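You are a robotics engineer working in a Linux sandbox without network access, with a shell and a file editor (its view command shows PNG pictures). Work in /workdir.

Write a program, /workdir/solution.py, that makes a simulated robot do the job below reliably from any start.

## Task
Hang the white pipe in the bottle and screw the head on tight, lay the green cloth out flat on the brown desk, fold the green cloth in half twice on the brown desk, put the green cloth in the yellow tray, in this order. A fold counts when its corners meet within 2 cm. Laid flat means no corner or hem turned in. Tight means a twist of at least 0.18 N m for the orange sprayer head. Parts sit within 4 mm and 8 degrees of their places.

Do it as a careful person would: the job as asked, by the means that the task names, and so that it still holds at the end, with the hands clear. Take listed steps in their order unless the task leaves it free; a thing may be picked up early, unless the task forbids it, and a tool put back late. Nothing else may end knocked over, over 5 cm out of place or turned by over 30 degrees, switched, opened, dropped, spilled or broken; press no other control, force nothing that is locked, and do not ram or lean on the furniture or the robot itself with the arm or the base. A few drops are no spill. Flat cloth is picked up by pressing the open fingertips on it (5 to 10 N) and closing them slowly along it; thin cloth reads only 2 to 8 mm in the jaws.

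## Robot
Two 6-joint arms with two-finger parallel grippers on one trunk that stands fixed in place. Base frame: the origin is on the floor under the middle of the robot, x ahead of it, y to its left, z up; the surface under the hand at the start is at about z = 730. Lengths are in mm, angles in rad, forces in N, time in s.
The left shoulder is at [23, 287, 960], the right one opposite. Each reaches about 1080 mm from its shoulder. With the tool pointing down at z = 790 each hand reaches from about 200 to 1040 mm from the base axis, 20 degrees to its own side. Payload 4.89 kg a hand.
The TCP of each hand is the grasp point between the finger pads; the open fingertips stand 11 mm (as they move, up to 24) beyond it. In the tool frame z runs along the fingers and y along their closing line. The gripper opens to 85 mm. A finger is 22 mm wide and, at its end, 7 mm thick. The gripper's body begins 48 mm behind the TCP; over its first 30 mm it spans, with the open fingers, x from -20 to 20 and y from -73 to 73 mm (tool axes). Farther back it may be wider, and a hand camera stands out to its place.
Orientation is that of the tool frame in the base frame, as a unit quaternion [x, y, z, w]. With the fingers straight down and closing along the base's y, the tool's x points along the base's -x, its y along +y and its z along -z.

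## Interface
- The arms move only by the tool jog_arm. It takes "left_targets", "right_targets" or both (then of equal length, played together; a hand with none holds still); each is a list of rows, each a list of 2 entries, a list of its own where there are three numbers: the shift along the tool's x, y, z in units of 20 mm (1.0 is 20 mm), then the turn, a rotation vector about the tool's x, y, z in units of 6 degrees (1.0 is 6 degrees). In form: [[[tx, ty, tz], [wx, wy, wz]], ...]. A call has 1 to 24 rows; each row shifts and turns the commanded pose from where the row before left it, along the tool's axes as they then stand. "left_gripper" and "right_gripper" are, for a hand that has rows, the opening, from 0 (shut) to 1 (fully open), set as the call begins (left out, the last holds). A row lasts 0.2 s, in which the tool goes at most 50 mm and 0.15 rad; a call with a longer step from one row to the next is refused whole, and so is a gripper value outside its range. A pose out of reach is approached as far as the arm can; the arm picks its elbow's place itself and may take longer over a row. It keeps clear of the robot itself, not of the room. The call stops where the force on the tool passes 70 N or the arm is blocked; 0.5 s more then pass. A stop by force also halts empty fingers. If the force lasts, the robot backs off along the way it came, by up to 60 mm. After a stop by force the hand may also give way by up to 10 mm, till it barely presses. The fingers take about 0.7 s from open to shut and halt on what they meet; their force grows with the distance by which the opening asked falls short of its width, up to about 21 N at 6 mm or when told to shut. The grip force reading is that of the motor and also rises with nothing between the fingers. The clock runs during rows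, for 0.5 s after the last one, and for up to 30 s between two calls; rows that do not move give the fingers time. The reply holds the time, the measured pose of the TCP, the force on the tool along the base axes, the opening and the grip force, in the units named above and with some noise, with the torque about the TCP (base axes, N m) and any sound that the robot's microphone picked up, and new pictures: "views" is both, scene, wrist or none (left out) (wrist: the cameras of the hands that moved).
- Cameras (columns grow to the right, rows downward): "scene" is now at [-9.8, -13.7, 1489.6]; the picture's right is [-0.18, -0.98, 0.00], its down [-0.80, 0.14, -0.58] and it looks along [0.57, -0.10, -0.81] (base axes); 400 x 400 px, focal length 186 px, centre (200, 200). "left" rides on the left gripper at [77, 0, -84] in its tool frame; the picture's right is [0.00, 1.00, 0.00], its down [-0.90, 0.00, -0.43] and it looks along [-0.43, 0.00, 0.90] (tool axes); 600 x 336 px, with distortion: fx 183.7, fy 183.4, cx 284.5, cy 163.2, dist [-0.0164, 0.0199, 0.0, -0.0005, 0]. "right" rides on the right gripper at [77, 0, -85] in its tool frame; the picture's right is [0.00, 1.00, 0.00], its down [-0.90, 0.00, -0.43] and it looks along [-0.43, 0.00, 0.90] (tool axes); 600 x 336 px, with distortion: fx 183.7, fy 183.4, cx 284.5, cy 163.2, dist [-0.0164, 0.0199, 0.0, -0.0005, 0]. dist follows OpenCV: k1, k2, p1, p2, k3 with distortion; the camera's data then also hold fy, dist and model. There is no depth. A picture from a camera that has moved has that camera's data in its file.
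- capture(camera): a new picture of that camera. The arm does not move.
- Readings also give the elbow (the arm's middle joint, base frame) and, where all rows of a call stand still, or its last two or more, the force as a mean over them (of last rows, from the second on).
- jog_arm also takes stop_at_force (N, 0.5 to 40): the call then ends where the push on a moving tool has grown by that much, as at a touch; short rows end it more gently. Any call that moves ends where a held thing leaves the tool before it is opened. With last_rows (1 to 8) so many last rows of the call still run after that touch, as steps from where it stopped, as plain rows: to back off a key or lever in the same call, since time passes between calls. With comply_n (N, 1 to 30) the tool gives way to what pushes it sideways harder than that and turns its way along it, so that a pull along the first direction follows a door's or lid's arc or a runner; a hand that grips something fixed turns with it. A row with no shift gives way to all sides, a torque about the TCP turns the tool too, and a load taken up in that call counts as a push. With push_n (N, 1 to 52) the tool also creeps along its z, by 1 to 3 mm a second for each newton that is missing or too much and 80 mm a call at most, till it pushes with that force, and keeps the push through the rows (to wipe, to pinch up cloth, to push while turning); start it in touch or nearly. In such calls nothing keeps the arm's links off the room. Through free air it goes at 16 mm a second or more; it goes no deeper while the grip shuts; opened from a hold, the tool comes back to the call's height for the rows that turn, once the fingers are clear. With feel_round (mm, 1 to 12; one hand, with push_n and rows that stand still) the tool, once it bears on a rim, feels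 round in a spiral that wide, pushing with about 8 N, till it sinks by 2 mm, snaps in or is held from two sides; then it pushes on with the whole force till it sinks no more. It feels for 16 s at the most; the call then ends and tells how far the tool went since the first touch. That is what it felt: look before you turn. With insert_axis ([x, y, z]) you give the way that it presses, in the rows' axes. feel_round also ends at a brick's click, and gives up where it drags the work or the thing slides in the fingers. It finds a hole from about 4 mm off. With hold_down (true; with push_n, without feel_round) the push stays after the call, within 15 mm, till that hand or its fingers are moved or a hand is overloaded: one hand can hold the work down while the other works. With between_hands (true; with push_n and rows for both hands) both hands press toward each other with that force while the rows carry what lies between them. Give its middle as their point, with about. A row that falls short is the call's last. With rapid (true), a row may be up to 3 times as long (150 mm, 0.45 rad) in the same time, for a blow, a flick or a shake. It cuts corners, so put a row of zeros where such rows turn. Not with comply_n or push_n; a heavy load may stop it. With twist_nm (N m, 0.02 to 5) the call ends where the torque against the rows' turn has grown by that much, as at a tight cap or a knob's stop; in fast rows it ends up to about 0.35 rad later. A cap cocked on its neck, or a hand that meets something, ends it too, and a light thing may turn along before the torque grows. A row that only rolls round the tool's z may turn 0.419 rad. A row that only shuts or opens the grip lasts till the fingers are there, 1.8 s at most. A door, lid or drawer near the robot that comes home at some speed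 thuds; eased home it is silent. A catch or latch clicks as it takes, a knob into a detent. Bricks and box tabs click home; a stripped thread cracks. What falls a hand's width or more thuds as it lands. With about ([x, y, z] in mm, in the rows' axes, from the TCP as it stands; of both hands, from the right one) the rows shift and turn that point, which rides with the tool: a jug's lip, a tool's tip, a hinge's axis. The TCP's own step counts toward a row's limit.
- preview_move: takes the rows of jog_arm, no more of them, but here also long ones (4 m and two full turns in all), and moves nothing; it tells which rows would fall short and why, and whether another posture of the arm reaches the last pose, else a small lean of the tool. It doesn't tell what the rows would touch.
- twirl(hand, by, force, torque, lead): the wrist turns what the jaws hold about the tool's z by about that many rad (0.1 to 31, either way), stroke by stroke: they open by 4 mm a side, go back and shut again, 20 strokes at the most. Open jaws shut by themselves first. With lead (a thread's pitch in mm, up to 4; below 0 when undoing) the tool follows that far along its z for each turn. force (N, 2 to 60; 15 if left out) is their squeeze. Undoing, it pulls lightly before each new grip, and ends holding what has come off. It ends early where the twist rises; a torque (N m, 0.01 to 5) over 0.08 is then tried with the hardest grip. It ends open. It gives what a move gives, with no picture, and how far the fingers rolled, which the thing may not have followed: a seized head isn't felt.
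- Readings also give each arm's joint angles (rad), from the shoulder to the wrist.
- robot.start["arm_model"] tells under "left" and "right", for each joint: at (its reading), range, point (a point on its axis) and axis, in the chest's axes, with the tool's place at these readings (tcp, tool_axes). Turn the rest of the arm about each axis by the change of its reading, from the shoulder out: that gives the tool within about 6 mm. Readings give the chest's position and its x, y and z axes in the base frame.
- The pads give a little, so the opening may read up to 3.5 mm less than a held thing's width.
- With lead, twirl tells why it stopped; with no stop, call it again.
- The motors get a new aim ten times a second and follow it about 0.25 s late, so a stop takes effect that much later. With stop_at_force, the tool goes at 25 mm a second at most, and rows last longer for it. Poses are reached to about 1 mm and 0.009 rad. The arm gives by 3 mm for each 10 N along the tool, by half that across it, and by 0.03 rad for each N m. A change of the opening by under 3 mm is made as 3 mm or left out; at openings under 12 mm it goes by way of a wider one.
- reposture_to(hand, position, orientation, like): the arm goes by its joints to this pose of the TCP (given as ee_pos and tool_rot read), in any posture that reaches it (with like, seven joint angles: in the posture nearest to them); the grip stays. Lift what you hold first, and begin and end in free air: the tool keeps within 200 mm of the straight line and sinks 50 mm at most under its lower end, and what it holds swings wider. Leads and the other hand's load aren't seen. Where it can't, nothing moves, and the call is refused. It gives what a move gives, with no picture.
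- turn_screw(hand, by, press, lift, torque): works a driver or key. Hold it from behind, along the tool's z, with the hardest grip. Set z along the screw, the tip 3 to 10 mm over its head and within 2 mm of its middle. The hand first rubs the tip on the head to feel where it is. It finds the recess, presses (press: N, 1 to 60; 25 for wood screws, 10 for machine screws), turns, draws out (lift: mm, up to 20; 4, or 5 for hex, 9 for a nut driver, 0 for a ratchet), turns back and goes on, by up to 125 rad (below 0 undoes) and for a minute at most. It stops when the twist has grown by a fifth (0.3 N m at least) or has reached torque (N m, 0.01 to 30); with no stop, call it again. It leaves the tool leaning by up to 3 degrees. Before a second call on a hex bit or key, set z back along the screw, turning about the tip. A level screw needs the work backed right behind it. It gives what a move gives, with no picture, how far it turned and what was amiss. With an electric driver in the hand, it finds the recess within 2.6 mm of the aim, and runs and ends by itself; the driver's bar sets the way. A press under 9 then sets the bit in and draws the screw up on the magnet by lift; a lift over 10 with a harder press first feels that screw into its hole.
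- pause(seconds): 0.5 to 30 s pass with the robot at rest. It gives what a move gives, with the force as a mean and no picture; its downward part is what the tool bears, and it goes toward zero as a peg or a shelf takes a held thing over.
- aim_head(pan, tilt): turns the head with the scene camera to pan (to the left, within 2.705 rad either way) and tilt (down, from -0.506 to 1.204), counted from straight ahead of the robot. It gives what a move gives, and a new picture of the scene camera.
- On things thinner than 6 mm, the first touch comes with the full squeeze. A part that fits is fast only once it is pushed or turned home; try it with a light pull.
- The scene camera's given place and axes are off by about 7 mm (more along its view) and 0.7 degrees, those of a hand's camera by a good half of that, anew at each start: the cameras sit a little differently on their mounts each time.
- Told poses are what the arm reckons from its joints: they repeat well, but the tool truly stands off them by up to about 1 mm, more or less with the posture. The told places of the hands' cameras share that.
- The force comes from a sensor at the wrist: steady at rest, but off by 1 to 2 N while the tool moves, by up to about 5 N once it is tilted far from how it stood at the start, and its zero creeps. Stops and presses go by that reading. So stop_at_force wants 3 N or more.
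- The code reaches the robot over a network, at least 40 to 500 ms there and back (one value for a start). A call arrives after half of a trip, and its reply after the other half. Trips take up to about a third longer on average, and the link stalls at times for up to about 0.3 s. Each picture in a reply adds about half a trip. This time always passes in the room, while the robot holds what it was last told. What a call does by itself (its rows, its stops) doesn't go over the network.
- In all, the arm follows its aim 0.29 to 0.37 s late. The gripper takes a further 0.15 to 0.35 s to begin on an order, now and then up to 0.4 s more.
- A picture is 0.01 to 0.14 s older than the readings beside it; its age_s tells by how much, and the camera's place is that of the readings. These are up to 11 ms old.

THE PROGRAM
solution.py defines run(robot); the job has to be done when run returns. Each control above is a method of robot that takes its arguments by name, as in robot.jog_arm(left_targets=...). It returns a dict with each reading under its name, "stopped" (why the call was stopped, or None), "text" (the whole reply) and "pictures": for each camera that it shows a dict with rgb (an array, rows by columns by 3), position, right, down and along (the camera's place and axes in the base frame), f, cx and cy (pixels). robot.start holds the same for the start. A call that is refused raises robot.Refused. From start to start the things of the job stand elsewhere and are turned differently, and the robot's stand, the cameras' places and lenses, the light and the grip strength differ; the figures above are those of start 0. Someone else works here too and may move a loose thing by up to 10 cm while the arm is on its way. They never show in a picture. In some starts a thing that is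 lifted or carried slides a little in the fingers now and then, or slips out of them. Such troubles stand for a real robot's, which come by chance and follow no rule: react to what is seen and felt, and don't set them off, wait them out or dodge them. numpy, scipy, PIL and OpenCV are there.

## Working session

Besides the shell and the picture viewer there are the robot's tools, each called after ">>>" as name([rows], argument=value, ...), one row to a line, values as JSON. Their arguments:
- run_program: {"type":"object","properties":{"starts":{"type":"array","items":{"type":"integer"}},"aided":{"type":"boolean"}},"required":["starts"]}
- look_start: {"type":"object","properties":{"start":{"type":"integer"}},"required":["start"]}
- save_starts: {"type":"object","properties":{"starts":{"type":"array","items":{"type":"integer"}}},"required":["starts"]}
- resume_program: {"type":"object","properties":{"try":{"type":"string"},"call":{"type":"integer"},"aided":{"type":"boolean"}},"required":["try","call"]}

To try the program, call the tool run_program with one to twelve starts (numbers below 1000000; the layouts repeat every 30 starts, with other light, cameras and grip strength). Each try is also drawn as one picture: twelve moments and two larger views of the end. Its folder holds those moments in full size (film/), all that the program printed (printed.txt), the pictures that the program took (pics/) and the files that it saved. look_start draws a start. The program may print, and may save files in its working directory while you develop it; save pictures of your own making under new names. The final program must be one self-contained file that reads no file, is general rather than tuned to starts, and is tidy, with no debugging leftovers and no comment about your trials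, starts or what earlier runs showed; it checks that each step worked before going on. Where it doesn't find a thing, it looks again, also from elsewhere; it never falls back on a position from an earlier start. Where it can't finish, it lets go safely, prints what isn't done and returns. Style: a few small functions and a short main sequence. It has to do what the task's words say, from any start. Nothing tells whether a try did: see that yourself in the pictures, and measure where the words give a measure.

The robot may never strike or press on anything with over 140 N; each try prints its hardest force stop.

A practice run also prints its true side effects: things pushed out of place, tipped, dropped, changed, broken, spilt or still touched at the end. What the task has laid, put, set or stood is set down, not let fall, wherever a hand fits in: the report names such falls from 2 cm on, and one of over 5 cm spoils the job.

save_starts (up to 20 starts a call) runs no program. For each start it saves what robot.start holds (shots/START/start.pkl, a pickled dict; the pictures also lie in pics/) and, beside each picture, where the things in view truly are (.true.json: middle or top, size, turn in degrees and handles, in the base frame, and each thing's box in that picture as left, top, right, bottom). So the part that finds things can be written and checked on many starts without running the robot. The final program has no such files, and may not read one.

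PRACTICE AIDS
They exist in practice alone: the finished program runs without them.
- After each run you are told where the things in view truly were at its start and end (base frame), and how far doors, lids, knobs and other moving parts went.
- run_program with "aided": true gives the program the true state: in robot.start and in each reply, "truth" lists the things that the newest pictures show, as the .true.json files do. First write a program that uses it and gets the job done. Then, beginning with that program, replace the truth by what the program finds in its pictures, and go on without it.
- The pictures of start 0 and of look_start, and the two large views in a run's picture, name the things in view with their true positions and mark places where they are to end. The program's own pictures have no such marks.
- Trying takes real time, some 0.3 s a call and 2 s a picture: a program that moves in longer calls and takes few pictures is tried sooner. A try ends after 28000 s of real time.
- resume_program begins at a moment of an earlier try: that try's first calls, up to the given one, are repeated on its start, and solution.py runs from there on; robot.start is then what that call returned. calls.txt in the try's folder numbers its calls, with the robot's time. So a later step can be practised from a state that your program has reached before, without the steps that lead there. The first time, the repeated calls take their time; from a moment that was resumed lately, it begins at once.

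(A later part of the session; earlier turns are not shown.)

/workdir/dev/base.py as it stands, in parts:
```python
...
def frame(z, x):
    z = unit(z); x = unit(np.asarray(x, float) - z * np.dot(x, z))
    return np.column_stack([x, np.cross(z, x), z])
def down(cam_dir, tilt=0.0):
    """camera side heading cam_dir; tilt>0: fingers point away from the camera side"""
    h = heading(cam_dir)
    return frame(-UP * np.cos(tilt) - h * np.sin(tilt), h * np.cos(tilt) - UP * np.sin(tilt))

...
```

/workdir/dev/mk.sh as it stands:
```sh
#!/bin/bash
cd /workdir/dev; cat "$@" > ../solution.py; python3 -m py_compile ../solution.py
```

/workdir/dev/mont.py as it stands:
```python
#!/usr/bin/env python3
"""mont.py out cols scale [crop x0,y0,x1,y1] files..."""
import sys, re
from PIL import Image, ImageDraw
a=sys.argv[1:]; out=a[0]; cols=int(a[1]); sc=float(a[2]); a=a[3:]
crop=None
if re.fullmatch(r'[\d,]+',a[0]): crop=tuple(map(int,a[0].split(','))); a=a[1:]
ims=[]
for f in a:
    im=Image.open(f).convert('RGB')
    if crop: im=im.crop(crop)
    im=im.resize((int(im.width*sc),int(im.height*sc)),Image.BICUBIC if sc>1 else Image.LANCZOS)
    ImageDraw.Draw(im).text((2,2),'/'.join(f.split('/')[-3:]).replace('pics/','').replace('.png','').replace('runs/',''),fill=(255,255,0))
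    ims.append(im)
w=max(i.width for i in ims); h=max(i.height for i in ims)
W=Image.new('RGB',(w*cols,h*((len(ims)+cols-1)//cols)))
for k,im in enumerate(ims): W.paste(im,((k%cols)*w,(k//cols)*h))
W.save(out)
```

View /workdir/tmp/m.png

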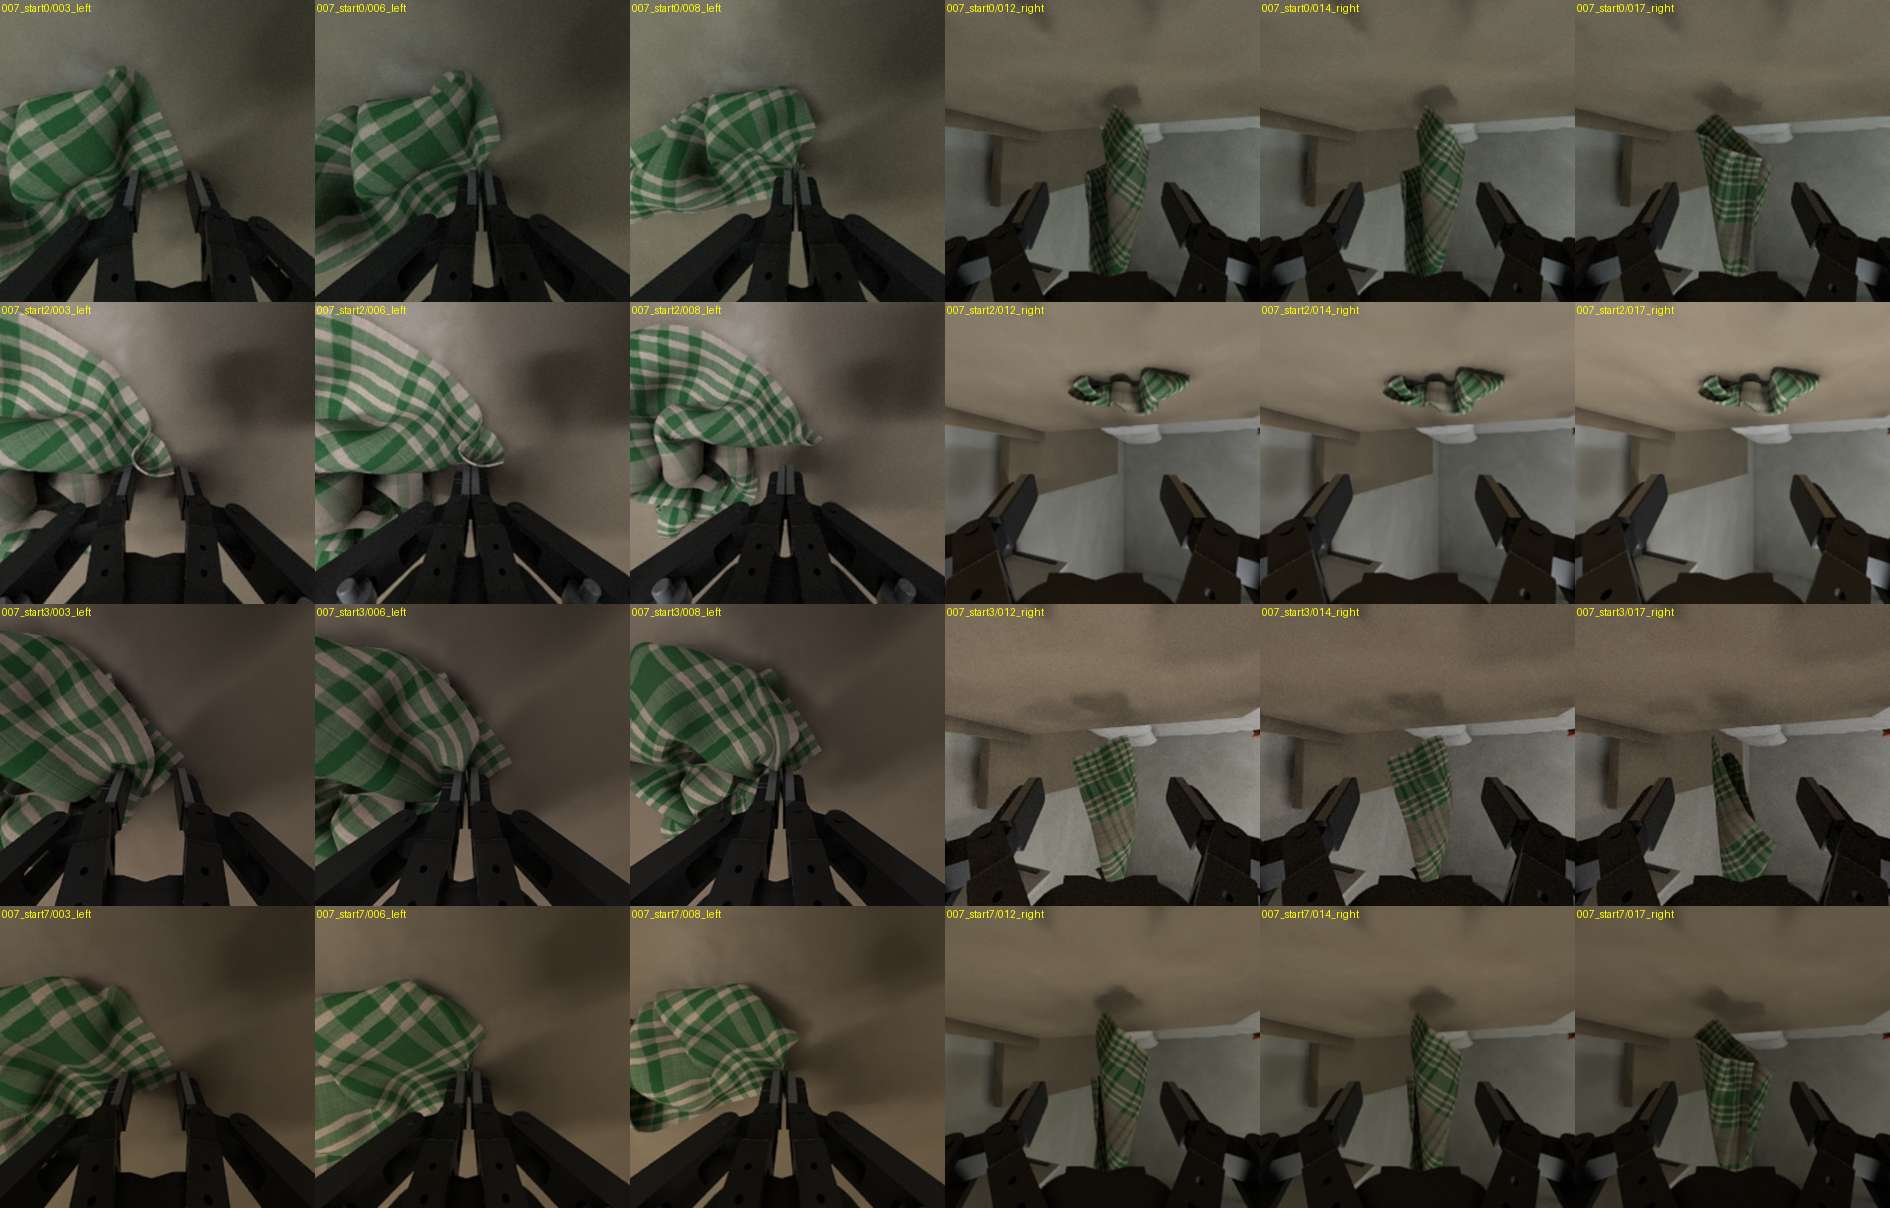

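```bash
cd /workdir/dev; cat > core.py <<'EOF'
import numpy as np
import cv2
from scipy import ndimage
from scipy.optimize import least_squares
from scipy.spatial.transform import Rotation as Rot

UP = np.array([0.0, 0.0, 1.0])
HANDS = ("left", "right")
SIDE = {"left": 1, "right": -1}
STILL = [[0, 0, 0], [0, 0, 0]]
CAMERA_AT = np.array([77.0, 0.0, -84.5])
CAMERA_PITCH = 0.444


class Trouble(Exception):
    """A step that could not be done."""


def unit(v):
    v = np.asarray(v, float)
    return v / max(np.linalg.norm(v), 1e-9)


def dist(a, b):
    return float(np.linalg.norm(np.subtract(a, b)))


def way(angle):
    return np.array([np.cos(angle), np.sin(angle), 0.0])


def bearing(v):
    return float(np.arctan2(v[1], v[0]))


def wrap(angle):
    return (angle + np.pi) % (2 * np.pi) - np.pi


def at(p, z):
    return np.array([p[0], p[1], z], float)


def turn(rotvec):
    return Rot.from_rotvec(rotvec).as_matrix()


def tool_down(heading, lean=(0, 0, 0)):
    """Fingers down, camera side towards `heading`; the wrist then leans over by the level vector `lean` (rad)."""
    return turn(np.cross(UP, lean)) @ np.column_stack([way(heading), -way(heading + np.pi / 2), -UP])


def heading_and_lean(R):
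    """The inverse of tool_down."""
    back = -R[:, 2]
    lean = unit(back * [1, 1, 0]) * np.arccos(np.clip(back[2], -1, 1))
    return bearing(turn(-np.cross(UP, lean)) @ R[:, 0]), lean


def posture(hand, p, R):
    """For a tool pose: the arm's stretch, its last two joint angles, and the wrist's and forearm's ends."""
    base = np.array([60.0, 420.0 * SIDE[hand], 960.0])
    wrist = p - 242 * R[:, 2]
    w = wrist - base
    swing = bearing(w) + SIDE[hand] * np.arcsin(min(134 / np.hypot(w[0], w[1]), 1))
    across = way(swing + np.pi / 2)
    link = unit(np.cross(R[:, 2], across))
    forearm = wrist - 100 * link + 127 * SIDE[hand] * across
    roll = np.arctan2(np.cross(-link, R[:, 0]) @ R[:, 2], -link @ R[:, 0])
    return dist(forearm, base), np.arccos(np.clip(R[:, 2] @ across, -1, 1)), roll, wrist, forearm


def reachable(hand, p, R):
    stretch, bend, roll, _, _ = posture(hand, p, R)
    return 230 < stretch < 800 and 0.3 < bend < np.pi - 0.3 and abs(roll) < 2.9


def glide(hand, start, end, n):
    """n poses from start to end, rolling the way that keeps the wrist inside its range."""
    (p0, R0), (p1, R1) = start, end
    (h0, lean0), (h1, lean1) = heading_and_lean(R0), heading_and_lean(R1)
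    roll = posture(hand, p0, R0)[2] - posture(hand, p1, R1)[2]
    h1 = h0 + roll + wrap(h1 - h0 - roll)
    return [(p0 + (p1 - p0) * s, tool_down(h0 + (h1 - h0) * s, lean0 + (lean1 - lean0) * s))
            for s in np.arange(1, n + 1) / n]


def to_rows(start, poses):
    rows = []
    for (p0, R0), (p1, R1) in zip([start] + poses, poses):
        rows.append([(R0.T @ (p1 - p0) / 20).tolist(),
                     (Rot.from_matrix(R0.T @ R1).as_rotvec(degrees=True) / 6).tolist()])
    return rows


class Rig:
    """The robot with its newest readings, moved by poses in the base frame."""

    def __init__(self, robot):
        self.robot = robot
        self.now = robot.start
        self.camera_shift = {hand: np.zeros(3) for hand in HANDS}

    def pose(self, hand):
        return np.array(self.now[hand + "_ee_pos"]), Rot.from_quat(self.now[hand + "_tool_rot"]).as_matrix()

    def width(self, hand):
        return self.now[hand + "_width"]

    def force(self, hand):
        return np.array(self.now[hand + "_ft_force"])

    def jog(self, rows, grip=None, **options):
        """Plays {hand: rows}; tells whether they ran to their end."""
        for hand, mm in (grip or {}).items():
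            options[hand + "_gripper"] = float(np.clip(mm / 85, 0, 1))
        for first in range(0, len(next(iter(rows.values()))), 24):
            targets = {hand + "_targets": r[first:first + 24] for hand, r in rows.items()}
            self.now = self.robot.jog_arm(**targets, **options)
            if self.now["stopped"]:
                return False
        return True

    def travel(self, routes, step=40, grip=None, **options):
        """Moves the hands together through {hand: [(position, rotation or None), ...]}."""
        poses = {hand: [self.pose(hand)] for hand in routes}
        for goals in zip(*routes.values()):
            legs, n = {}, 1
            for hand, (p, R) in zip(routes, goals):
                start = poses[hand][-1]
                legs[hand] = start, (np.asarray(p, float), start[1] if R is None else R)
                probe = np.array(to_rows(start, glide(hand, *legs[hand], 12)))
                shift, spin = 12 * np.linalg.norm(probe, axis=2).max(axis=0)
                n = max(n, int(np.ceil(max(shift * 20 / step, spin / 1.35))))
            for hand in routes:
                poses[hand] += glide(hand, *legs[hand], n)
        return self.jog({hand: to_rows(p[0], p[1:]) for hand, p in poses.items()}, grip, **options)

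    def go(self, hand, p, R=None, grip=None, **options):
        return self.travel({hand: [(p, R)]}, grip=None if grip is None else {hand: grip}, **options)

    def shift(self, hand, by, **options):
        return self.go(hand, self.pose(hand)[0] + by, **options)

    def settle(self, hand, p, R, grip=None):
        """Goes to a pose and takes out what is left of the error."""
        self.go(hand, p, R, grip)
        self.go(hand, p, R)

    def grip(self, hand, mm, rows=1, **options):
        self.jog({hand: [STILL] * rows}, {hand: mm}, **options)
        return self.width(hand)

    def look(self, hand):
        return View(self.robot.capture(camera=hand)["pictures"][hand], self.pose(hand)[1] @ self.camera_shift[hand])

    def look_from(self, hand, eye, heading, pitch=0.0):
        self.go(hand, *camera_pose(eye, heading, pitch))
        return self.look(hand)


def camera_pose(eye, heading, pitch=0.0):
    """The tool pose that puts its camera at `eye`, looking `pitch` away from straight down."""
    R = tool_down(heading, way(heading) * (pitch - CAMERA_PITCH))
    return np.asarray(eye, float) - R @ CAMERA_AT, R


class View:
    """A picture and the geometry of its camera."""

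    def __init__(self, picture, shift=0.0):
        self.rgb = np.asarray(picture["rgb"])
        self.eye = np.array(picture["position"], float) + shift
        self.axes = np.array([picture["right"], picture["down"], picture["along"]], float)
        f = picture["f"]
        self.K = np.array([[f, 0, picture["cx"]], [0, picture.get("fy", f), picture["cy"]], [0, 0, 1]])
        self.lens = np.array(picture.get("dist", np.zeros(5)), float)

    def pixels(self, points):
        c = (np.asarray(points, float) - self.eye) @ self.axes.T
        depth = np.maximum(c[..., 2], 1e-3)
        x, y = c[..., 0] / depth, c[..., 1] / depth
        k1, k2, p1, p2, k3 = self.lens
        r2 = np.minimum(x * x + y * y, 5.0)
        gain = 1 + r2 * (k1 + r2 * (k2 + r2 * k3))
        x, y = x * gain + 2 * p1 * x * y + p2 * (r2 + 2 * x * x), y * gain + p1 * (r2 + 2 * y * y) + 2 * p2 * x * y
        return np.stack([self.K[0, 0] * x + self.K[0, 2], self.K[1, 1] * y + self.K[1, 2]], -1)

    def rays(self, pixels):
        xy = cv2.undistortPoints(np.asarray(pixels, float).reshape(-1, 1, 2), self.K, self.lens)[:, 0]
        return np.column_stack([xy, np.ones(len(xy))]) @ self.axes

    def on_plane(self, pixels, z):
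        rays = self.rays(pixels)
        return self.eye + rays * ((z - self.eye[2]) / rays[:, 2])[:, None]

    def sample(self, points, image=None):
        uv = np.clip(self.pixels(points), -1e4, 1e4).astype(np.float32)
        return cv2.remap(self.rgb if image is None else image, uv[..., 0], uv[..., 1], cv2.INTER_LINEAR)


EOF
cat > dbg.py <<'EOF'
import pickle, os
def things(r):
    return {x['name']: x for x in r.get('truth') or []}
def log(*a):
    with open('log.txt', 'a') as f: print(*[np.round(x, 1) if isinstance(x, np.ndarray) else x for x in a], file=f)
def brief(rig, h, tag):
    r = rig.now; c = things(r).get('green cloth')
    log(tag, 't', r['t'], r[h + '_ee_pos'], 'F', r[h + '_ft_force'], 'T', r[h + '_torque'], 'w', r[h + '_width'], 'g', r[h + '_grasp_force'], (r['stopped'] or '')[:60], c and ([[int(v) for v in p] for p in c['own_corners']], c['lies_open']))
_n = [0]
def keep(rig, hand, name):
    r = rig.robot.capture(camera=hand); _n[0] += 1
    pickle.dump(dict(pic=r['pictures'][hand], truth=things(r), pose={h: rig.pose(h) for h in HANDS}, width={h: rig.width(h) for h in HANDS}), open('%02d_%s.pkl' % (_n[0], name), 'wb'))
    return View(r['pictures'][hand])

EOF
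cat > e4.py <<'EOF'
def run(robot):
    rig = Rig(robot); T = things(robot.start)
    bo = np.array(T['small bottle']['centre']); pi = np.array(T['suction pipe']['centre']); he = np.array(T['orange sprayer head']['centre'])
    h = 'right'
    for hand in HANDS: log(posture(hand, *rig.pose(hand)), rig.now[hand + '_joint angles'])
    def side(name, eye, hd, pitch):
        p, R = camera_pose(eye, hd, pitch); ok = rig.go(h, p, R); brief(rig, h, name); log(posture(h, p, R)[:3], rig.now[h + '_joint angles']); keep(rig, h, name)
    side('room1', [450, -300, 1000], np.pi, 1.6)
    side('room2', [450, -100, 1150], np.pi, 1.6)
    side('room3', [650, -400, 1100], np.pi - 0.6, 1.6)
    # wall touch
    R = tool_down(np.pi / 2, way(np.pi / 2) * 0.9)
    rig.go(h, [650, -400, 1000], R)
    rig.go(h, [650, -640, 950], R); brief(rig, h, 'near wall')
    rig.go(h, [650, -760, 950], R, step=5, stop_at_force=4); brief(rig, h, 'wall')
    rig.go(h, [650, -400, 1000], R)
    # bottle from the side
    rig.go(h, [380, -252, 1000], tool_down(np.pi))
    side('bottle1', [bo[0] - 150, bo[1], 880], np.pi, 1.45)
    side('bottle2', [bo[0] - 130, bo[1], 940], np.pi, 1.2)
    rig.go(h, [450, -252, 1000], tool_down(np.pi))
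    rig.go(h, [680, -290, 1000], tool_down(0.3))
    side('head1', [he[0] + 110, he[1], 890], 0.3, 0.6)
    rig.shift(h, [0, 0, 150])
    rig.go(h, [600, -420, 950], tool_down(np.pi))
    side('pipe1', [pi[0] + 10, pi[1] - 10, 860], np.pi, 0.45)
    side('pipe2', [pi[0] - 10, pi[1] - 10, 850], np.pi, 0.6)
EOF
./mk.sh core.py dbg.py e4.py
```

```text
(no output)
```

>>> run_program(starts=[0], aided=true)

```text
start 0: the program ran to its end; ended at 45 s after 25 calls; force stops 0; side effects: round tray is still touched; picture: runs/008_start0/film.png
truly, at the start (base frame, mm): small bottle middle [513.0, -252.0, 809.0], turned 88.0 degrees; suction pipe middle [563.0, -395.0, 741.0], turned 88.0 degrees; orange sprayer head middle [613.0, -270.0, 764.0], turned 88.0 degrees; green cloth middle [594.0, 196.0, 753.0], its own corners [[619.0, 189.0, 734.0], [629.0, 97.0, 747.0], [576.0, 127.0, 737.0], [641.0, 296.0, 732.0]], 19% lying open; brown desk top [613.0, -95.0, 730.0], turned -90.0 degrees; round tray top [566.0, -333.0, 734.0], turned 88.0 degrees; yellow tray middle [566.0, -333.0, 756.0], turned 88.0 degrees
truly, at the end (base frame, mm): small bottle middle [512.0, -249.0, 809.0], turned 88.0 degrees; suction pipe middle [562.0, -391.0, 741.0], turned 89.0 degrees; orange sprayer head middle [611.0, -266.0, 764.0], turned 89.0 degrees; green cloth middle [594.0, 196.0, 753.0], its own corners [[619.0, 189.0, 734.0], [629.0, 97.0, 747.0], [576.0, 127.0, 737.0], [641.0, 296.0, 732.0]], 19% lying open; brown desk top [613.0, -95.0, 730.0], turned -90.0 degrees; round tray top [565.0, -330.0, 734.0], turned 89.0 degrees; yellow tray middle [565.0, -330.0, 756.0], turned 89.0 degrees
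```

```bash
cd /workdir; R=$(ls -d runs/* | tail -1); cut -c1-220 $R/log.txt;  dev/mont.py tmp/m.png 3 1.1 $(ls $R/pics/*.png | tail -n +4)
```

```text
(596.1921785244575, np.float64(1.5707963267948966), np.float64(-0.2696411162412538), array([ 540.1,  149.4, 1368.1]), array([ 477.24633351,  298.32419753, 1368.1       ])) [0.267, 0.101, 0.0, 1.506, 1.607, 1.571, 0.269]
(627.6656513630523, np.float64(1.5745327211322495), np.float64(-0.11913701566219602), array([ 646.01503491, -354.03248981, 1371.29758001]), array([ 531.85872581, -468.47582381, 1371.05183041])) [-0.119, 0.195, 0.0, 1.391
room1 t 2.6 [557.7, -300.2, 1036.8] F [-0.6, 0.6, -0.1] T [-0.04, -0.1, -0.09] w 85.2 g 0.0  ([[619, 189, 734], [629, 97, 747], [576, 127, 737], [641, 296, 732]], 0.19)
(244.47230581110193, np.float64(1.5239861514597146), np.float64(-0.020629183438688723)) [-0.049, 0.08, 0.0, 2.539, 3.772, 1.529, -0.017]
room2 t 5.0 [557.4, -99.9, 1186.3] F [-0.9, 0.3, -0.1] T [-0.02, -0.12, -0.05] w 85.2 g 0.0  ([[619, 189, 734], [629, 97, 747], [576, 127, 737], [641, 296, 732]], 0.19)
(426.4336794884805, np.float64(2.0565057676788845), np.float64(0.23459980011189935)) [0.538, 0.03, 0.0, 2.049, 3.178, 2.059, 0.232]
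room3 t 8.1 [741.0, -461.0, 1135.2] F [-0.8, -0.5, 0.5] T [0.08, -0.07, 0.14] w 85.2 g 0.0  ([[619, 189, 734], [629, 97, 747], [576, 127, 737], [641, 296, 732]], 0.19)
(477.84433833552737, np.float64(2.023241312682976), np.float64(0.21570953914997892)) [-0.103, 0.286, 0.0, 1.89, 3.279, 2.021, 0.216]
near wall t 12.9 [650.6, -639.3, 949.4] F [-0.4, -2.4, 1.5] T [0.35, -0.12, 0.13] w 85.2 g 0.0  ([[619, 189, 734], [629, 97, 747], [576, 127, 737], [641, 296, 732]], 0.19)
wall t 15.8 [650.6, -684.7, 949.4] F [-0.1, -0.5, 1.4] T [0.34, -0.13, 0.1] w 85.2 g 0.2 stopped in row 12 (right hand): the force on the tool change ([[619, 189, 734], [629, 97, 747], [576, 127, 737], [641, 296, 732]], 
bottle1 t 24.0 [475.0, -252.2, 898.7] F [-1.0, 0.8, -0.3] T [-0.06, -0.18, -0.1] w 85.2 g 0.1  ([[619, 189, 734], [629, 97, 747], [576, 127, 737], [641, 296, 732]], 0.19)
(181.002958400666, np.float64(1.6993642458887748), np.float64(0.08201099913191577)) [0.15, 0.471, 0.0, 2.705, 4.166, 1.696, 0.084]
bottle2 t 25.4 [496.9, -252.1, 931.8] F [-0.3, 0.7, -1.0] T [-0.07, -0.13, -0.1] w 85.2 g 0.0  ([[619, 189, 734], [629, 97, 747], [576, 127, 737], [641, 296, 732]], 0.19)
(230.40380013222912, np.float64(1.6538467298631052), np.float64(0.08840102360570698)) [0.119, 0.073, 0.0, 2.58, 3.412, 1.649, 0.089]
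head1 t 34.4 [637.5, -296.4, 818.1] F [0.1, -0.6, 0.4] T [0.08, -0.01, 0.01] w 85.2 g 0.0  ([[619, 189, 734], [629, 97, 747], [576, 127, 737], [641, 296, 732]], 0.19)
(527.1586343253957, np.float64(1.616544601874288), np.float64(2.846238706101621)) [0.003, 0.532, 0.0, 1.744, 2.129, 1.623, 2.85]
pipe1 t 43.1 [651.7, -406.7, 785.0] F [-4.3, -3.6, 20.4] T [-1.0, 0.07, -0.28] w 86.5 g 1.2  ([[619, 189, 734], [629, 97, 747], [576, 127, 737], [641, 296, 732]], 0.19)
(477.3197365894952, np.float64(1.5695810531354322), np.float64(-0.2039543350752901)) [-0.194, 0.546, 0.0, 1.89, 2.45, 1.604, -0.188]
pipe2 t 44.5 [646.6, -405.6, 786.2] F [9.1, -2.9, 32.7] T [-1.55, 0.16, 0.33] w 86.8 g 1.2  ([[619, 189, 734], [629, 97, 747], [576, 127, 737], [641, 296, 732]], 0.19)
(431.3658035381096, np.float64(1.5367360291934187), np.float64(-0.21837654313415325)) [-0.215, 0.513, 0.0, 2.025, 2.707, 1.552, -0.234]
```

View /workdir/tmp/m.png

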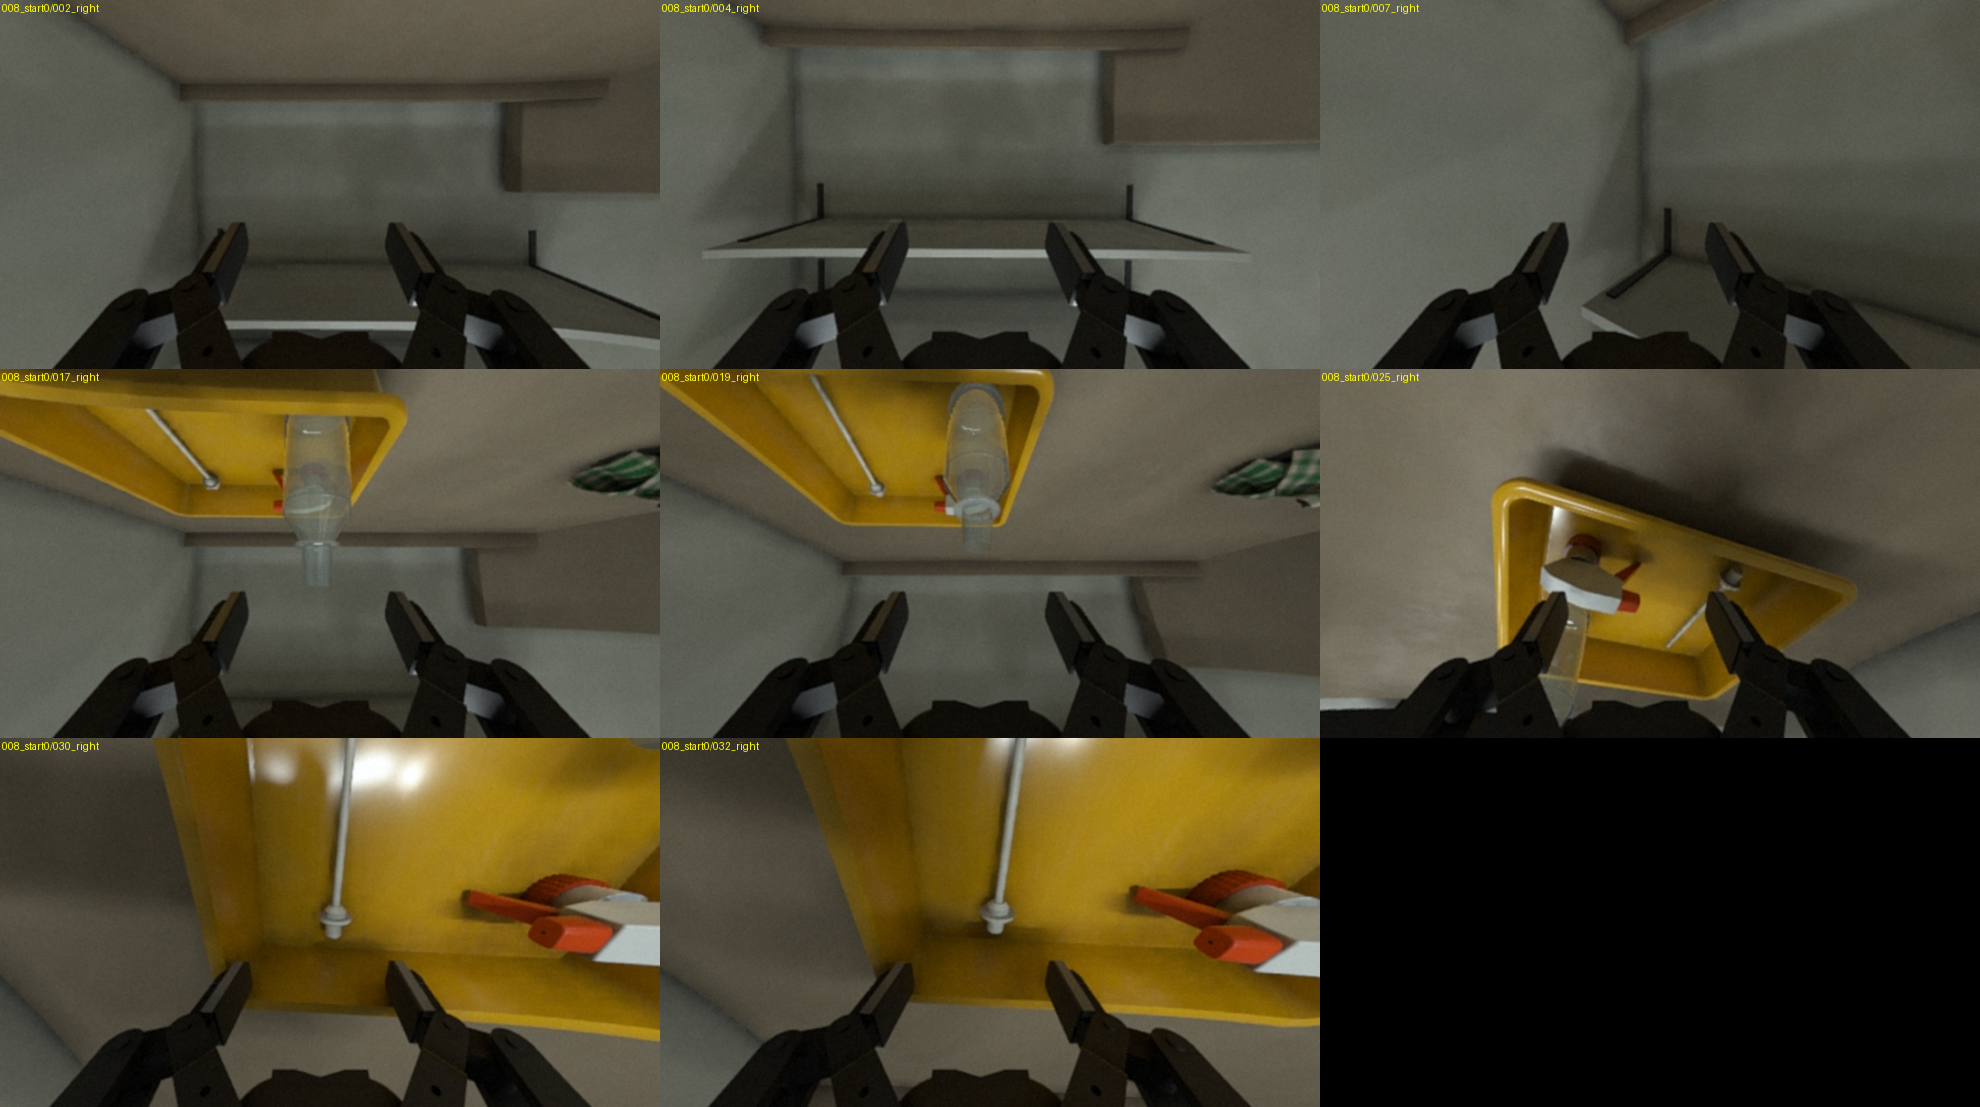

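```bash
cd /workdir; python3 -c "
from PIL import Image
P='runs/008_start0/pics/'; Q='runs/005_start0/pics/'
it=[(P+'032_right.png',(270,110,350,190)),(Q+'015_right.png',(250,20,330,100)),(Q+'011_right.png',(245,175,325,255)),(P+'017_right.png',(240,110,340,210)),(P+'019_right.png',(240,90,340,190)),(P+'025_right.png',(190,130,310,250)),(Q+'015_right.png',(270,120,360,210)),(Q+'004_right.png',(245,130,330,215))]
W=Image.new('RGB',(1600,800))
for k,(f,c) in enumerate(it): W.paste(Image.open(f).crop(c).resize((400,400),Image.BICUBIC),((k%4)*400,(k//4)*400))
W.save('tmp/m.png')"
```

```text
(no output)
```

View /workdir/tmp/m.png

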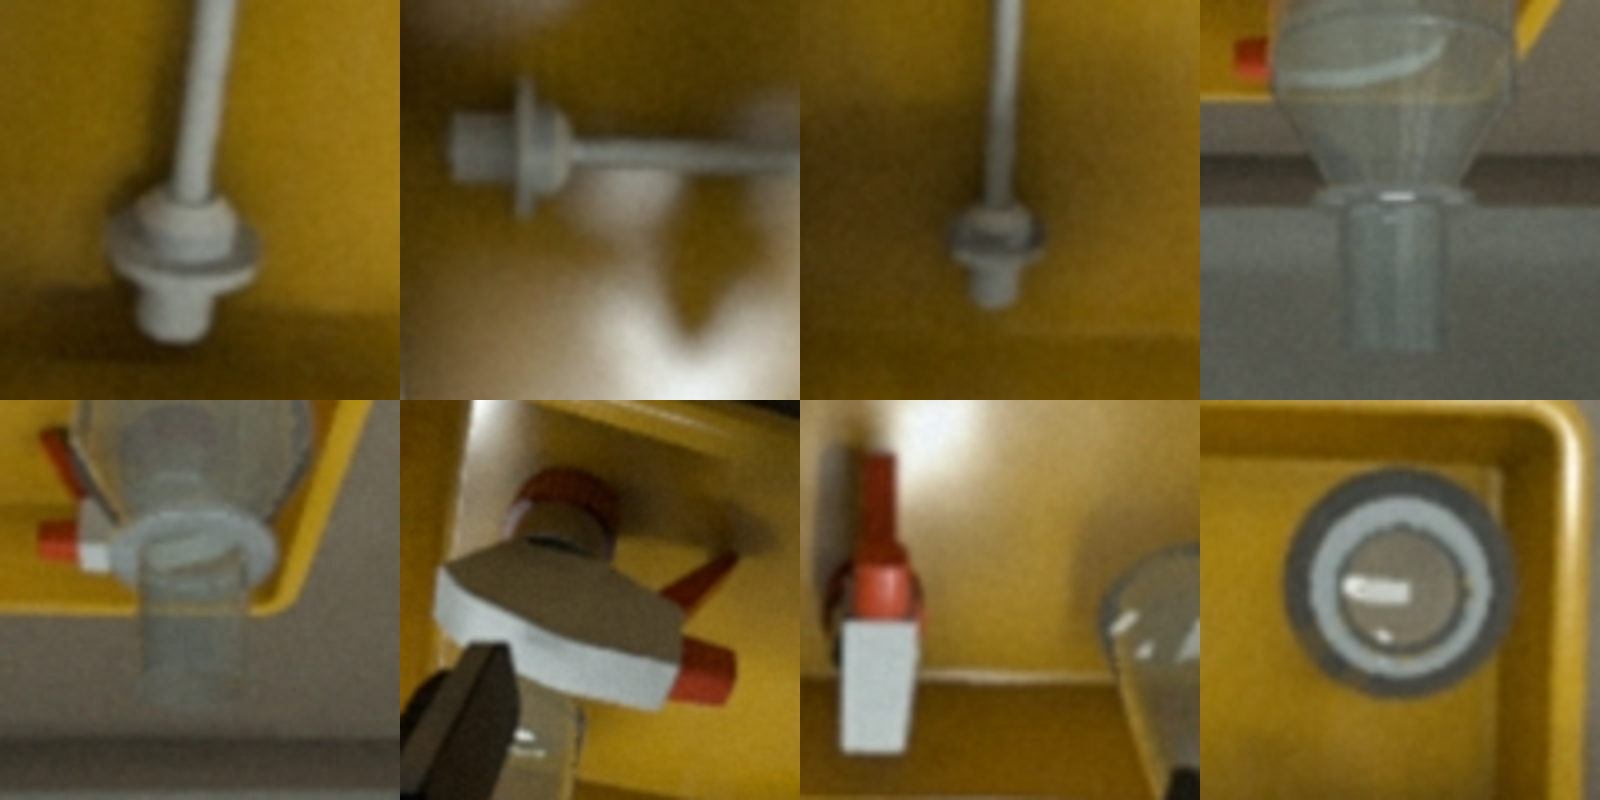

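```bash
cd /workdir/dev; cat > e5.py <<'EOF'
def parts(rig, tag):
    T = things(rig.now)
    log('   ', tag, [(k[:5], T[k]['centre'], T[k]['yaw'], T[k]['tilt']) for k in ('small bottle', 'suction pipe', 'orange sprayer head', 'yellow tray') if k in T], [l for l in rig.now['text'].split('\n') if not l.startswith(('left_', 'right_', 'chest', 'head pan', 't:', 'right joints'))])
def run(robot):
    rig = Rig(robot); T = things(robot.start); h = 'right'
    bo = np.array(T['small bottle']['centre']); pi = np.array(T['suction pipe']['centre']); he = np.array(T['orange sprayer head']['centre'])
    th = np.radians(T['yellow tray']['yaw']); psi = th - np.pi / 2
    d = -way(psi) * np.cos(0.07) - UP * np.sin(0.07)
    F = pi - 65 * d
    R = tool_down(psi, way(psi) * 0.2)
    g = F - d * 15.5; p = g - R[:, 2] * 13
    rig.go(h, at(p, 1000), R, grip=30)
    rig.settle(h, p - R[:, 2] * 60, R); keep(rig, h, 'pre')
    rig.settle(h, p, R); brief(rig, h, 'at'); keep(rig, h, 'at')
    rig.grip(h, 0, 3); brief(rig, h, 'shut'); parts(rig, 'shut')
    p0, R0 = rig.pose(h); Ft = R0.T @ (F - p0); dt = R0.T @ d; log(Ft, dt)
    rig.go(h, at(p, 1000)); keep(rig, h, 'lifted'); parts(rig, 'lifted')
    hd = bearing(bo - [60, -420, 0]) - 1.35
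    R = tool_down(hd, -way(hd) * np.arctan2(-dt[0], dt[2]))
    log('pipe dir', R @ dt, posture(h, at(bo, 1050), R))
    rig.go(h, at(bo, 1070), tool_down(hd))
    rig.settle(h, at(bo, 884 + 160) - R @ Ft, R); brief(rig, h, 'over'); keep(rig, h, 'over'); parts(rig, 'over')
    rig.go(h, at(bo, 884 + 60) - R @ Ft, R, step=10); keep(rig, h, 'in'); parts(rig, 'in')
    rig.go(h, at(bo, 884 + 4) - R @ Ft, R, step=8); brief(rig, h, 'down'); keep(rig, h, 'down'); parts(rig, 'down')
    rig.grip(h, 35, 2); parts(rig, 'let go')
    rig.shift(h, [0, 0, 70]); keep(rig, h, 'after'); parts(rig, 'after')
    # head
    axis = he + 17 * way(th)
    R = tool_down(th + np.pi)
    if abs(posture(h, at(axis, 790), R)[2]) > 2.0: R = tool_down(th)
    rig.go(h, at(axis, 1000), R, grip=40)
    rig.settle(h, at(axis, 850), R); keep(rig, h, 'head_pre')
    rig.settle(h, at(axis, 785), R); keep(rig, h, 'head_at')
    rig.grip(h, 0, 3); brief(rig, h, 'head shut'); parts(rig, 'head shut')
    rig.go(h, at(axis, 970)); keep(rig, h, 'head_up'); parts(rig, 'head up')
    R = tool_down(bearing(bo - [60, -420, 0]) - 0.6)
    rig.settle(h, at(bo, 965), R); brief(rig, h, 'head over'); keep(rig, h, 'head_over'); parts(rig, 'head over')
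    rig.go(h, at(bo, 900), R, step=4, stop_at_force=5); brief(rig, h, 'head touch'); parts(rig, 'head touch'); keep(rig, h, 'head_on')
    log(rig.now['text'])
    rig.jog({h: [STILL] * 5}, push_n=20); brief(rig, h, 'pushed'); parts(rig, '')
    for i in range(10):
        rig.jog({h: [[[0, 0, 0], [0, 0, 1.25]]] * 4 + [STILL] * 3}, push_n=20, twist_nm=0.3); brief(rig, h, 'turn %d' % i); parts(rig, '')
        if rig.now['stopped']: break
    keep(rig, h, 'turned')
EOF
sed -i 's/, c and (\[\[int(v) for v in p\] for p in c\[.own_corners.\]\], c\[.lies_open.\]))/, CL and c and ([[int(v) for v in p] for p in c["own_corners"]], c["lies_open"]))/; s/^_n = \[0\]/_n = [0]; CL = False/' dbg.py
./mk.sh core.py dbg.py e5.py
```

```text
(no output)
```

>>> run_program(starts=[0], aided=true)

```text
start 0: the program ran to its end; ended at 77 s after 49 calls; force stops 2, the hardest at 121 N; side effects: round head is still touched; picture: runs/009_start0/film.png
truly, at the start (base frame, mm): small bottle middle [513.0, -252.0, 809.0], turned 88.0 degrees; suction pipe middle [563.0, -395.0, 741.0], turned 88.0 degrees; orange sprayer head middle [613.0, -270.0, 764.0], turned 88.0 degrees; green cloth middle [594.0, 196.0, 753.0], its own corners [[619.0, 189.0, 734.0], [629.0, 97.0, 747.0], [576.0, 127.0, 737.0], [641.0, 296.0, 732.0]], 19% lying open; brown desk top [613.0, -95.0, 730.0], turned -90.0 degrees; round tray top [566.0, -333.0, 734.0], turned 88.0 degrees; yellow tray middle [566.0, -333.0, 756.0], turned 88.0 degrees
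truly, at the end (base frame, mm): small bottle middle [514.0, -251.0, 809.0], turned 80.0 degrees; suction pipe middle [592.0, -341.0, 741.0], turned 46.0 degrees; orange sprayer head middle [526.0, -239.0, 905.0], turned -134.0 degrees; green cloth middle [594.0, 196.0, 753.0], its own corners [[619.0, 189.0, 734.0], [629.0, 97.0, 747.0], [576.0, 127.0, 737.0], [641.0, 296.0, 732.0]], 19% lying open; brown desk top [613.0, -95.0, 730.0], turned -90.0 degrees; round tray top [566.0, -334.0, 734.0], turned 88.0 degrees; yellow tray middle [566.0, -334.0, 756.0], turned 88.0 degrees
```

```bash
cd /workdir; R=$(ls -d runs/* | tail -1); grep -v "^left_\|^chest\|^head pan\|elbow" $R/log.txt | sed 's/\.0\b//g' | cut -c1-330;  dev/mont.py tmp/m.png 5 1.1 130,0,440,336 $(ls $R/pics/*.png | tail -n +4)
```

```text
at t 10.6 [646.1, -397.9, 759.6] F [0.2, -0.4, 0] T [0.05, 0.01, 0] w 30 g 0.1  False
shut t 12.7 [646.1, -397.9, 759.8] F [0.4, -0.2, 1] T [0.02, 0.07, 0] w 10.8 g 20.7  False
    shut [('small', [515, -253, 809], 88, 0), ('sucti', [563, -396, 741], 89, 86), ('orang', [613, -271, 764], 88, 0), ('yello', [566, -334, 756], 88, 0)] []
[-15.1  -0.   17.6] [-1.   0.   0.3]
    lifted [('small', [515, -253, 809], 88, 0), ('sucti', [563, -396, 981], 89, 86), ('orang', [613, -271, 764], 88, 0), ('yello', [566, -334, 756], 88, 0)] []
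pipe dir [-0. -0. -1.] (398.7603251805741, np.float64(2.8729332911066567), np.float64(-1.6226361284492061), array([ 385.91836972,  -56.30058451, 1114.15604432]), array([ 369.10937809, -216.99126644, 1109.15979154]))
over t 28.2 [506.5, -241.3, 1063.9] F [-0.8, -1.7, 1.6] T [0.25, -0.02, 0.28] w 10.8 g 20.6  False
    over [('small', [515, -253, 809], 88, 0), ('sucti', [510, -248, 979], 44, 4), ('orang', [613, -271, 764], 88, 0), ('yello', [566, -334, 756], 88, 0)] ["right hand out of reach, approached as far as the arm can: row 1 (row 1: the arm would meet the robot's body; short by 1 mm and 0.052 rad)"]
    in [('small', [515, -253, 809], 88, 0), ('sucti', [511, -249, 969], 44, 3), ('orang', [613, -271, 764], 88, 0), ('yello', [566, -334, 756], 88, 0)] ["right hand out of reach, approached as far as the arm can: row 2 (row 2: the arm would meet the robot's body; short by 8 mm and 0 rad)"]
down t 30.7 [506.3, -241.2, 1053.4] F [-1.1, -1.3, 1.5] T [0.23, -0.05, 0.28] w 10.8 g 21.2  False
    down [('small', [515, -253, 809], 88, 0), ('sucti', [511, -249, 969], 44, 3), ('orang', [613, -271, 764], 88, 0), ('yello', [566, -334, 756], 88, 0)] ["right hand out of reach, approached as far as the arm can: row 1 (row 1: the arm would meet the robot's body; short by 8 mm and 0 rad)"]
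    let go [('small', [514, -252, 809], 88, 0), ('sucti', [592, -342, 741], 46, 86), ('orang', [613, -271, 764], 88, 0), ('yello', [566, -334, 756], 88, 0)] ['heard: thud']
    after [('small', [514, -252, 809], 88, 0), ('sucti', [592, -342, 741], 46, 86), ('orang', [613, -271, 764], 88, 0), ('yello', [566, -334, 756], 88, 0)] []
head shut t 44 [613.6, -252.9, 784.9] F [0.2, -0.2, 0.2] T [0.04, 0.03, 0.01] w 24.8 g 21.2  False
    head shut [('small', [514, -252, 809], 88, 0), ('sucti', [592, -342, 741], 46, 86), ('orang', [613, -271, 764], 88, 0), ('yello', [566, -334, 756], 88, 0)] ['stops so far: 2, the hardest at 121 N']
    head up [('small', [514, -252, 809], 88, 0), ('sucti', [592, -342, 741], 46, 86), ('orang', [613, -271, 949], 88, 0), ('yello', [566, -334, 756], 88, 0)] ['stops so far: 2, the hardest at 121 N']
head over t 50.1 [512.7, -251.9, 964.7] F [0.5, -0.4, -0.2] T [0.07, 0.07, 0] w 24.8 g 20.8  False
    head over [('small', [514, -252, 809], 88, 0), ('sucti', [592, -342, 741], 46, 86), ('orang', [530, -257, 944], 166, 0), ('yello', [566, -334, 756], 88, 0)] ['stops so far: 2, the hardest at 121 N']
head touch t 53.3 [513.1, -251.7, 928.8] F [0.6, -0.3, 1.6] T [0.05, 0.01, 0.01] w 24.8 g 20.9 stopped in row 12 (right hand): the force on the tool change False
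    head touch [('small', [516, -252, 809], 88, 0), ('sucti', [592, -342, 741], 46, 86), ('orang', [531, -256, 908], 166, 0), ('yello', [566, -334, 756], 88, 0)] ['stops so far: 2, the hardest at 121 N', "stopped in row 12 (right hand): the force on the tool changed by as much as was asked; the commanded pose now lies on the row
t: 53.3
right_ee_pos: [513.1, -251.7, 928.8]
right_tool_rot: [0.993, -0.121, 0, -0.001]
right_ft_force: [0.6, -0.3, 1.6]
right_torque: [0.05, 0.01, 0.01]
right_width: 24.8
right_grasp_force: 20.9
right_joint angles: [0.073, 0.082, 0, 2.063, 2.147, 1.569, -2.826]
right joints allow a turn about the tool's z of: [5.76, -0.175]
stops so far: 2, the hardest at 121 N
stopped in row 12 (right hand): the force on the tool changed by as much as was asked; the commanded pose now lies on the row's line, as far along as the tool got
pushed t 55.2 [514.1, -252, 928.3] F [-0.8, -0.4, 18.9] T [0.01, 0.02, -0.01] w 24.8 g 21.4  False
     [('small', [517, -252, 809], 88, 0), ('sucti', [592, -342, 741], 46, 86), ('orang', [532, -256, 907], 166, 0), ('yello', [566, -334, 756], 88, 0)] ['stops so far: 2, the hardest at 121 N']
turn 0 t 57.4 [514.4, -252.1, 928] F [-0.3, 1.1, 21.2] T [-0.02, -0.01, -0.01] w 24.8 g 20.9  False
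     [('small', [517, -253, 809], 88, 0), ('sucti', [592, -342, 741], 46, 86), ('orang', [528, -265, 907], 136, 0), ('yello', [566, -334, 756], 88, 0)] ['stops so far: 2, the hardest at 121 N']
turn 1 t 59.6 [514.5, -251.7, 927.6] F [0.8, 0.9, 20.6] T [-0.01, 0.06, 0.02] w 24.8 g 20.6  False
     [('small', [516, -254, 809], 87, 1), ('sucti', [592, -342, 741], 46, 86), ('orang', [520, -269, 907], 106, 1), ('yello', [566, -334, 756], 88, 0)] ['stops so far: 2, the hardest at 121 N']
turn 2 t 61.8 [514.5, -252, 927.3] F [1.4, 0.8, 21.2] T [-0.09, -0.04, 0.01] w 24.8 g 21.1  False
     [('small', [515, -254, 809], 86, 1), ('sucti', [592, -342, 741], 46, 86), ('orang', [511, -270, 907], 76, 1), ('yello', [566, -334, 756], 88, 0)] ['stops so far: 2, the hardest at 121 N']
turn 3 t 64 [514.6, -252.2, 927.3] F [1.8, 0.1, 21.6] T [-0.02, 0.09, 0.01] w 24.8 g 20.9  False
     [('small', [514, -254, 809], 85, 1), ('sucti', [592, -342, 741], 46, 86), ('orang', [502, -265, 906], 46, 1), ('yello', [566, -334, 756], 88, 0)] ['stops so far: 2, the hardest at 121 N']
turn 4 t 66.2 [514.4, -252, 927] F [1.6, -0.7, 21.1] T [-0.06, 0.05, 0.02] w 24.8 g 20.7  False
     [('small', [514, -253, 809], 84, 1), ('sucti', [592, -342, 741], 46, 86), ('orang', [497, -257, 906], 16, 1), ('yello', [566, -334, 756], 88, 0)] ['stops so far: 2, the hardest at 121 N']
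turn 5 t 68.3 [514, -252, 926.4] F [1.5, -1.2, 19.1] T [0.02, 0.06, 0] w 24.8 g 20.9  False
     [('small', [513, -253, 809], 83, 1), ('sucti', [592, -342, 741], 46, 86), ('orang', [497, -248, 906], -14, 1), ('yello', [566, -334, 756], 88, 0)] ['stops so far: 2, the hardest at 121 N']
turn 6 t 70.5 [514.1, -252.3, 925.9] F [0.5, -1.3, 19.2] T [0, 0.18, 0] w 24.8 g 20.8  False
     [('small', [513, -252, 809], 82, 1), ('sucti', [592, -342, 741], 46, 86), ('orang', [501, -240, 906], -44, 1), ('yello', [566, -334, 756], 88, 0)] ['stops so far: 2, the hardest at 121 N']
turn 7 t 72.8 [514.1, -252.7, 925.8] F [0.7, -1.8, 19.3] T [0, 0.04, 0.01] w 24.8 g 21.1  False
     [('small', [513, -251, 809], 81, 1), ('sucti', [592, -342, 741], 46, 86), ('orang', [509, -235, 905], -74, 1), ('yello', [566, -334, 756], 88, 0)] ['stops so far: 2, the hardest at 121 N']
turn 8 t 75 [514.2, -252.3, 925.5] F [0.1, -1.8, 19.7] T [-0.04, 0.08, 0] w 24.8 g 20.5  False
     [('small', [514, -251, 809], 80, 1), ('sucti', [592, -342, 741], 46, 86), ('orang', [519, -235, 905], -104, 1), ('yello', [566, -334, 756], 88, 0)] ['stops so far: 2, the hardest at 121 N']
turn 9 t 77.2 [513.5, -252.2, 925] F [-1.2, -0.1, 19.3] T [-0.03, -0.01, -0.01] w 24.8 g 21  False
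     [('small', [514, -251, 809], 80, 1), ('sucti', [592, -341, 741], 46, 86), ('orang', [526, -239, 905], -134, 1), ('yello', [566, -334, 756], 88, 0)] ['stops so far: 2, the hardest at 121 N']
```

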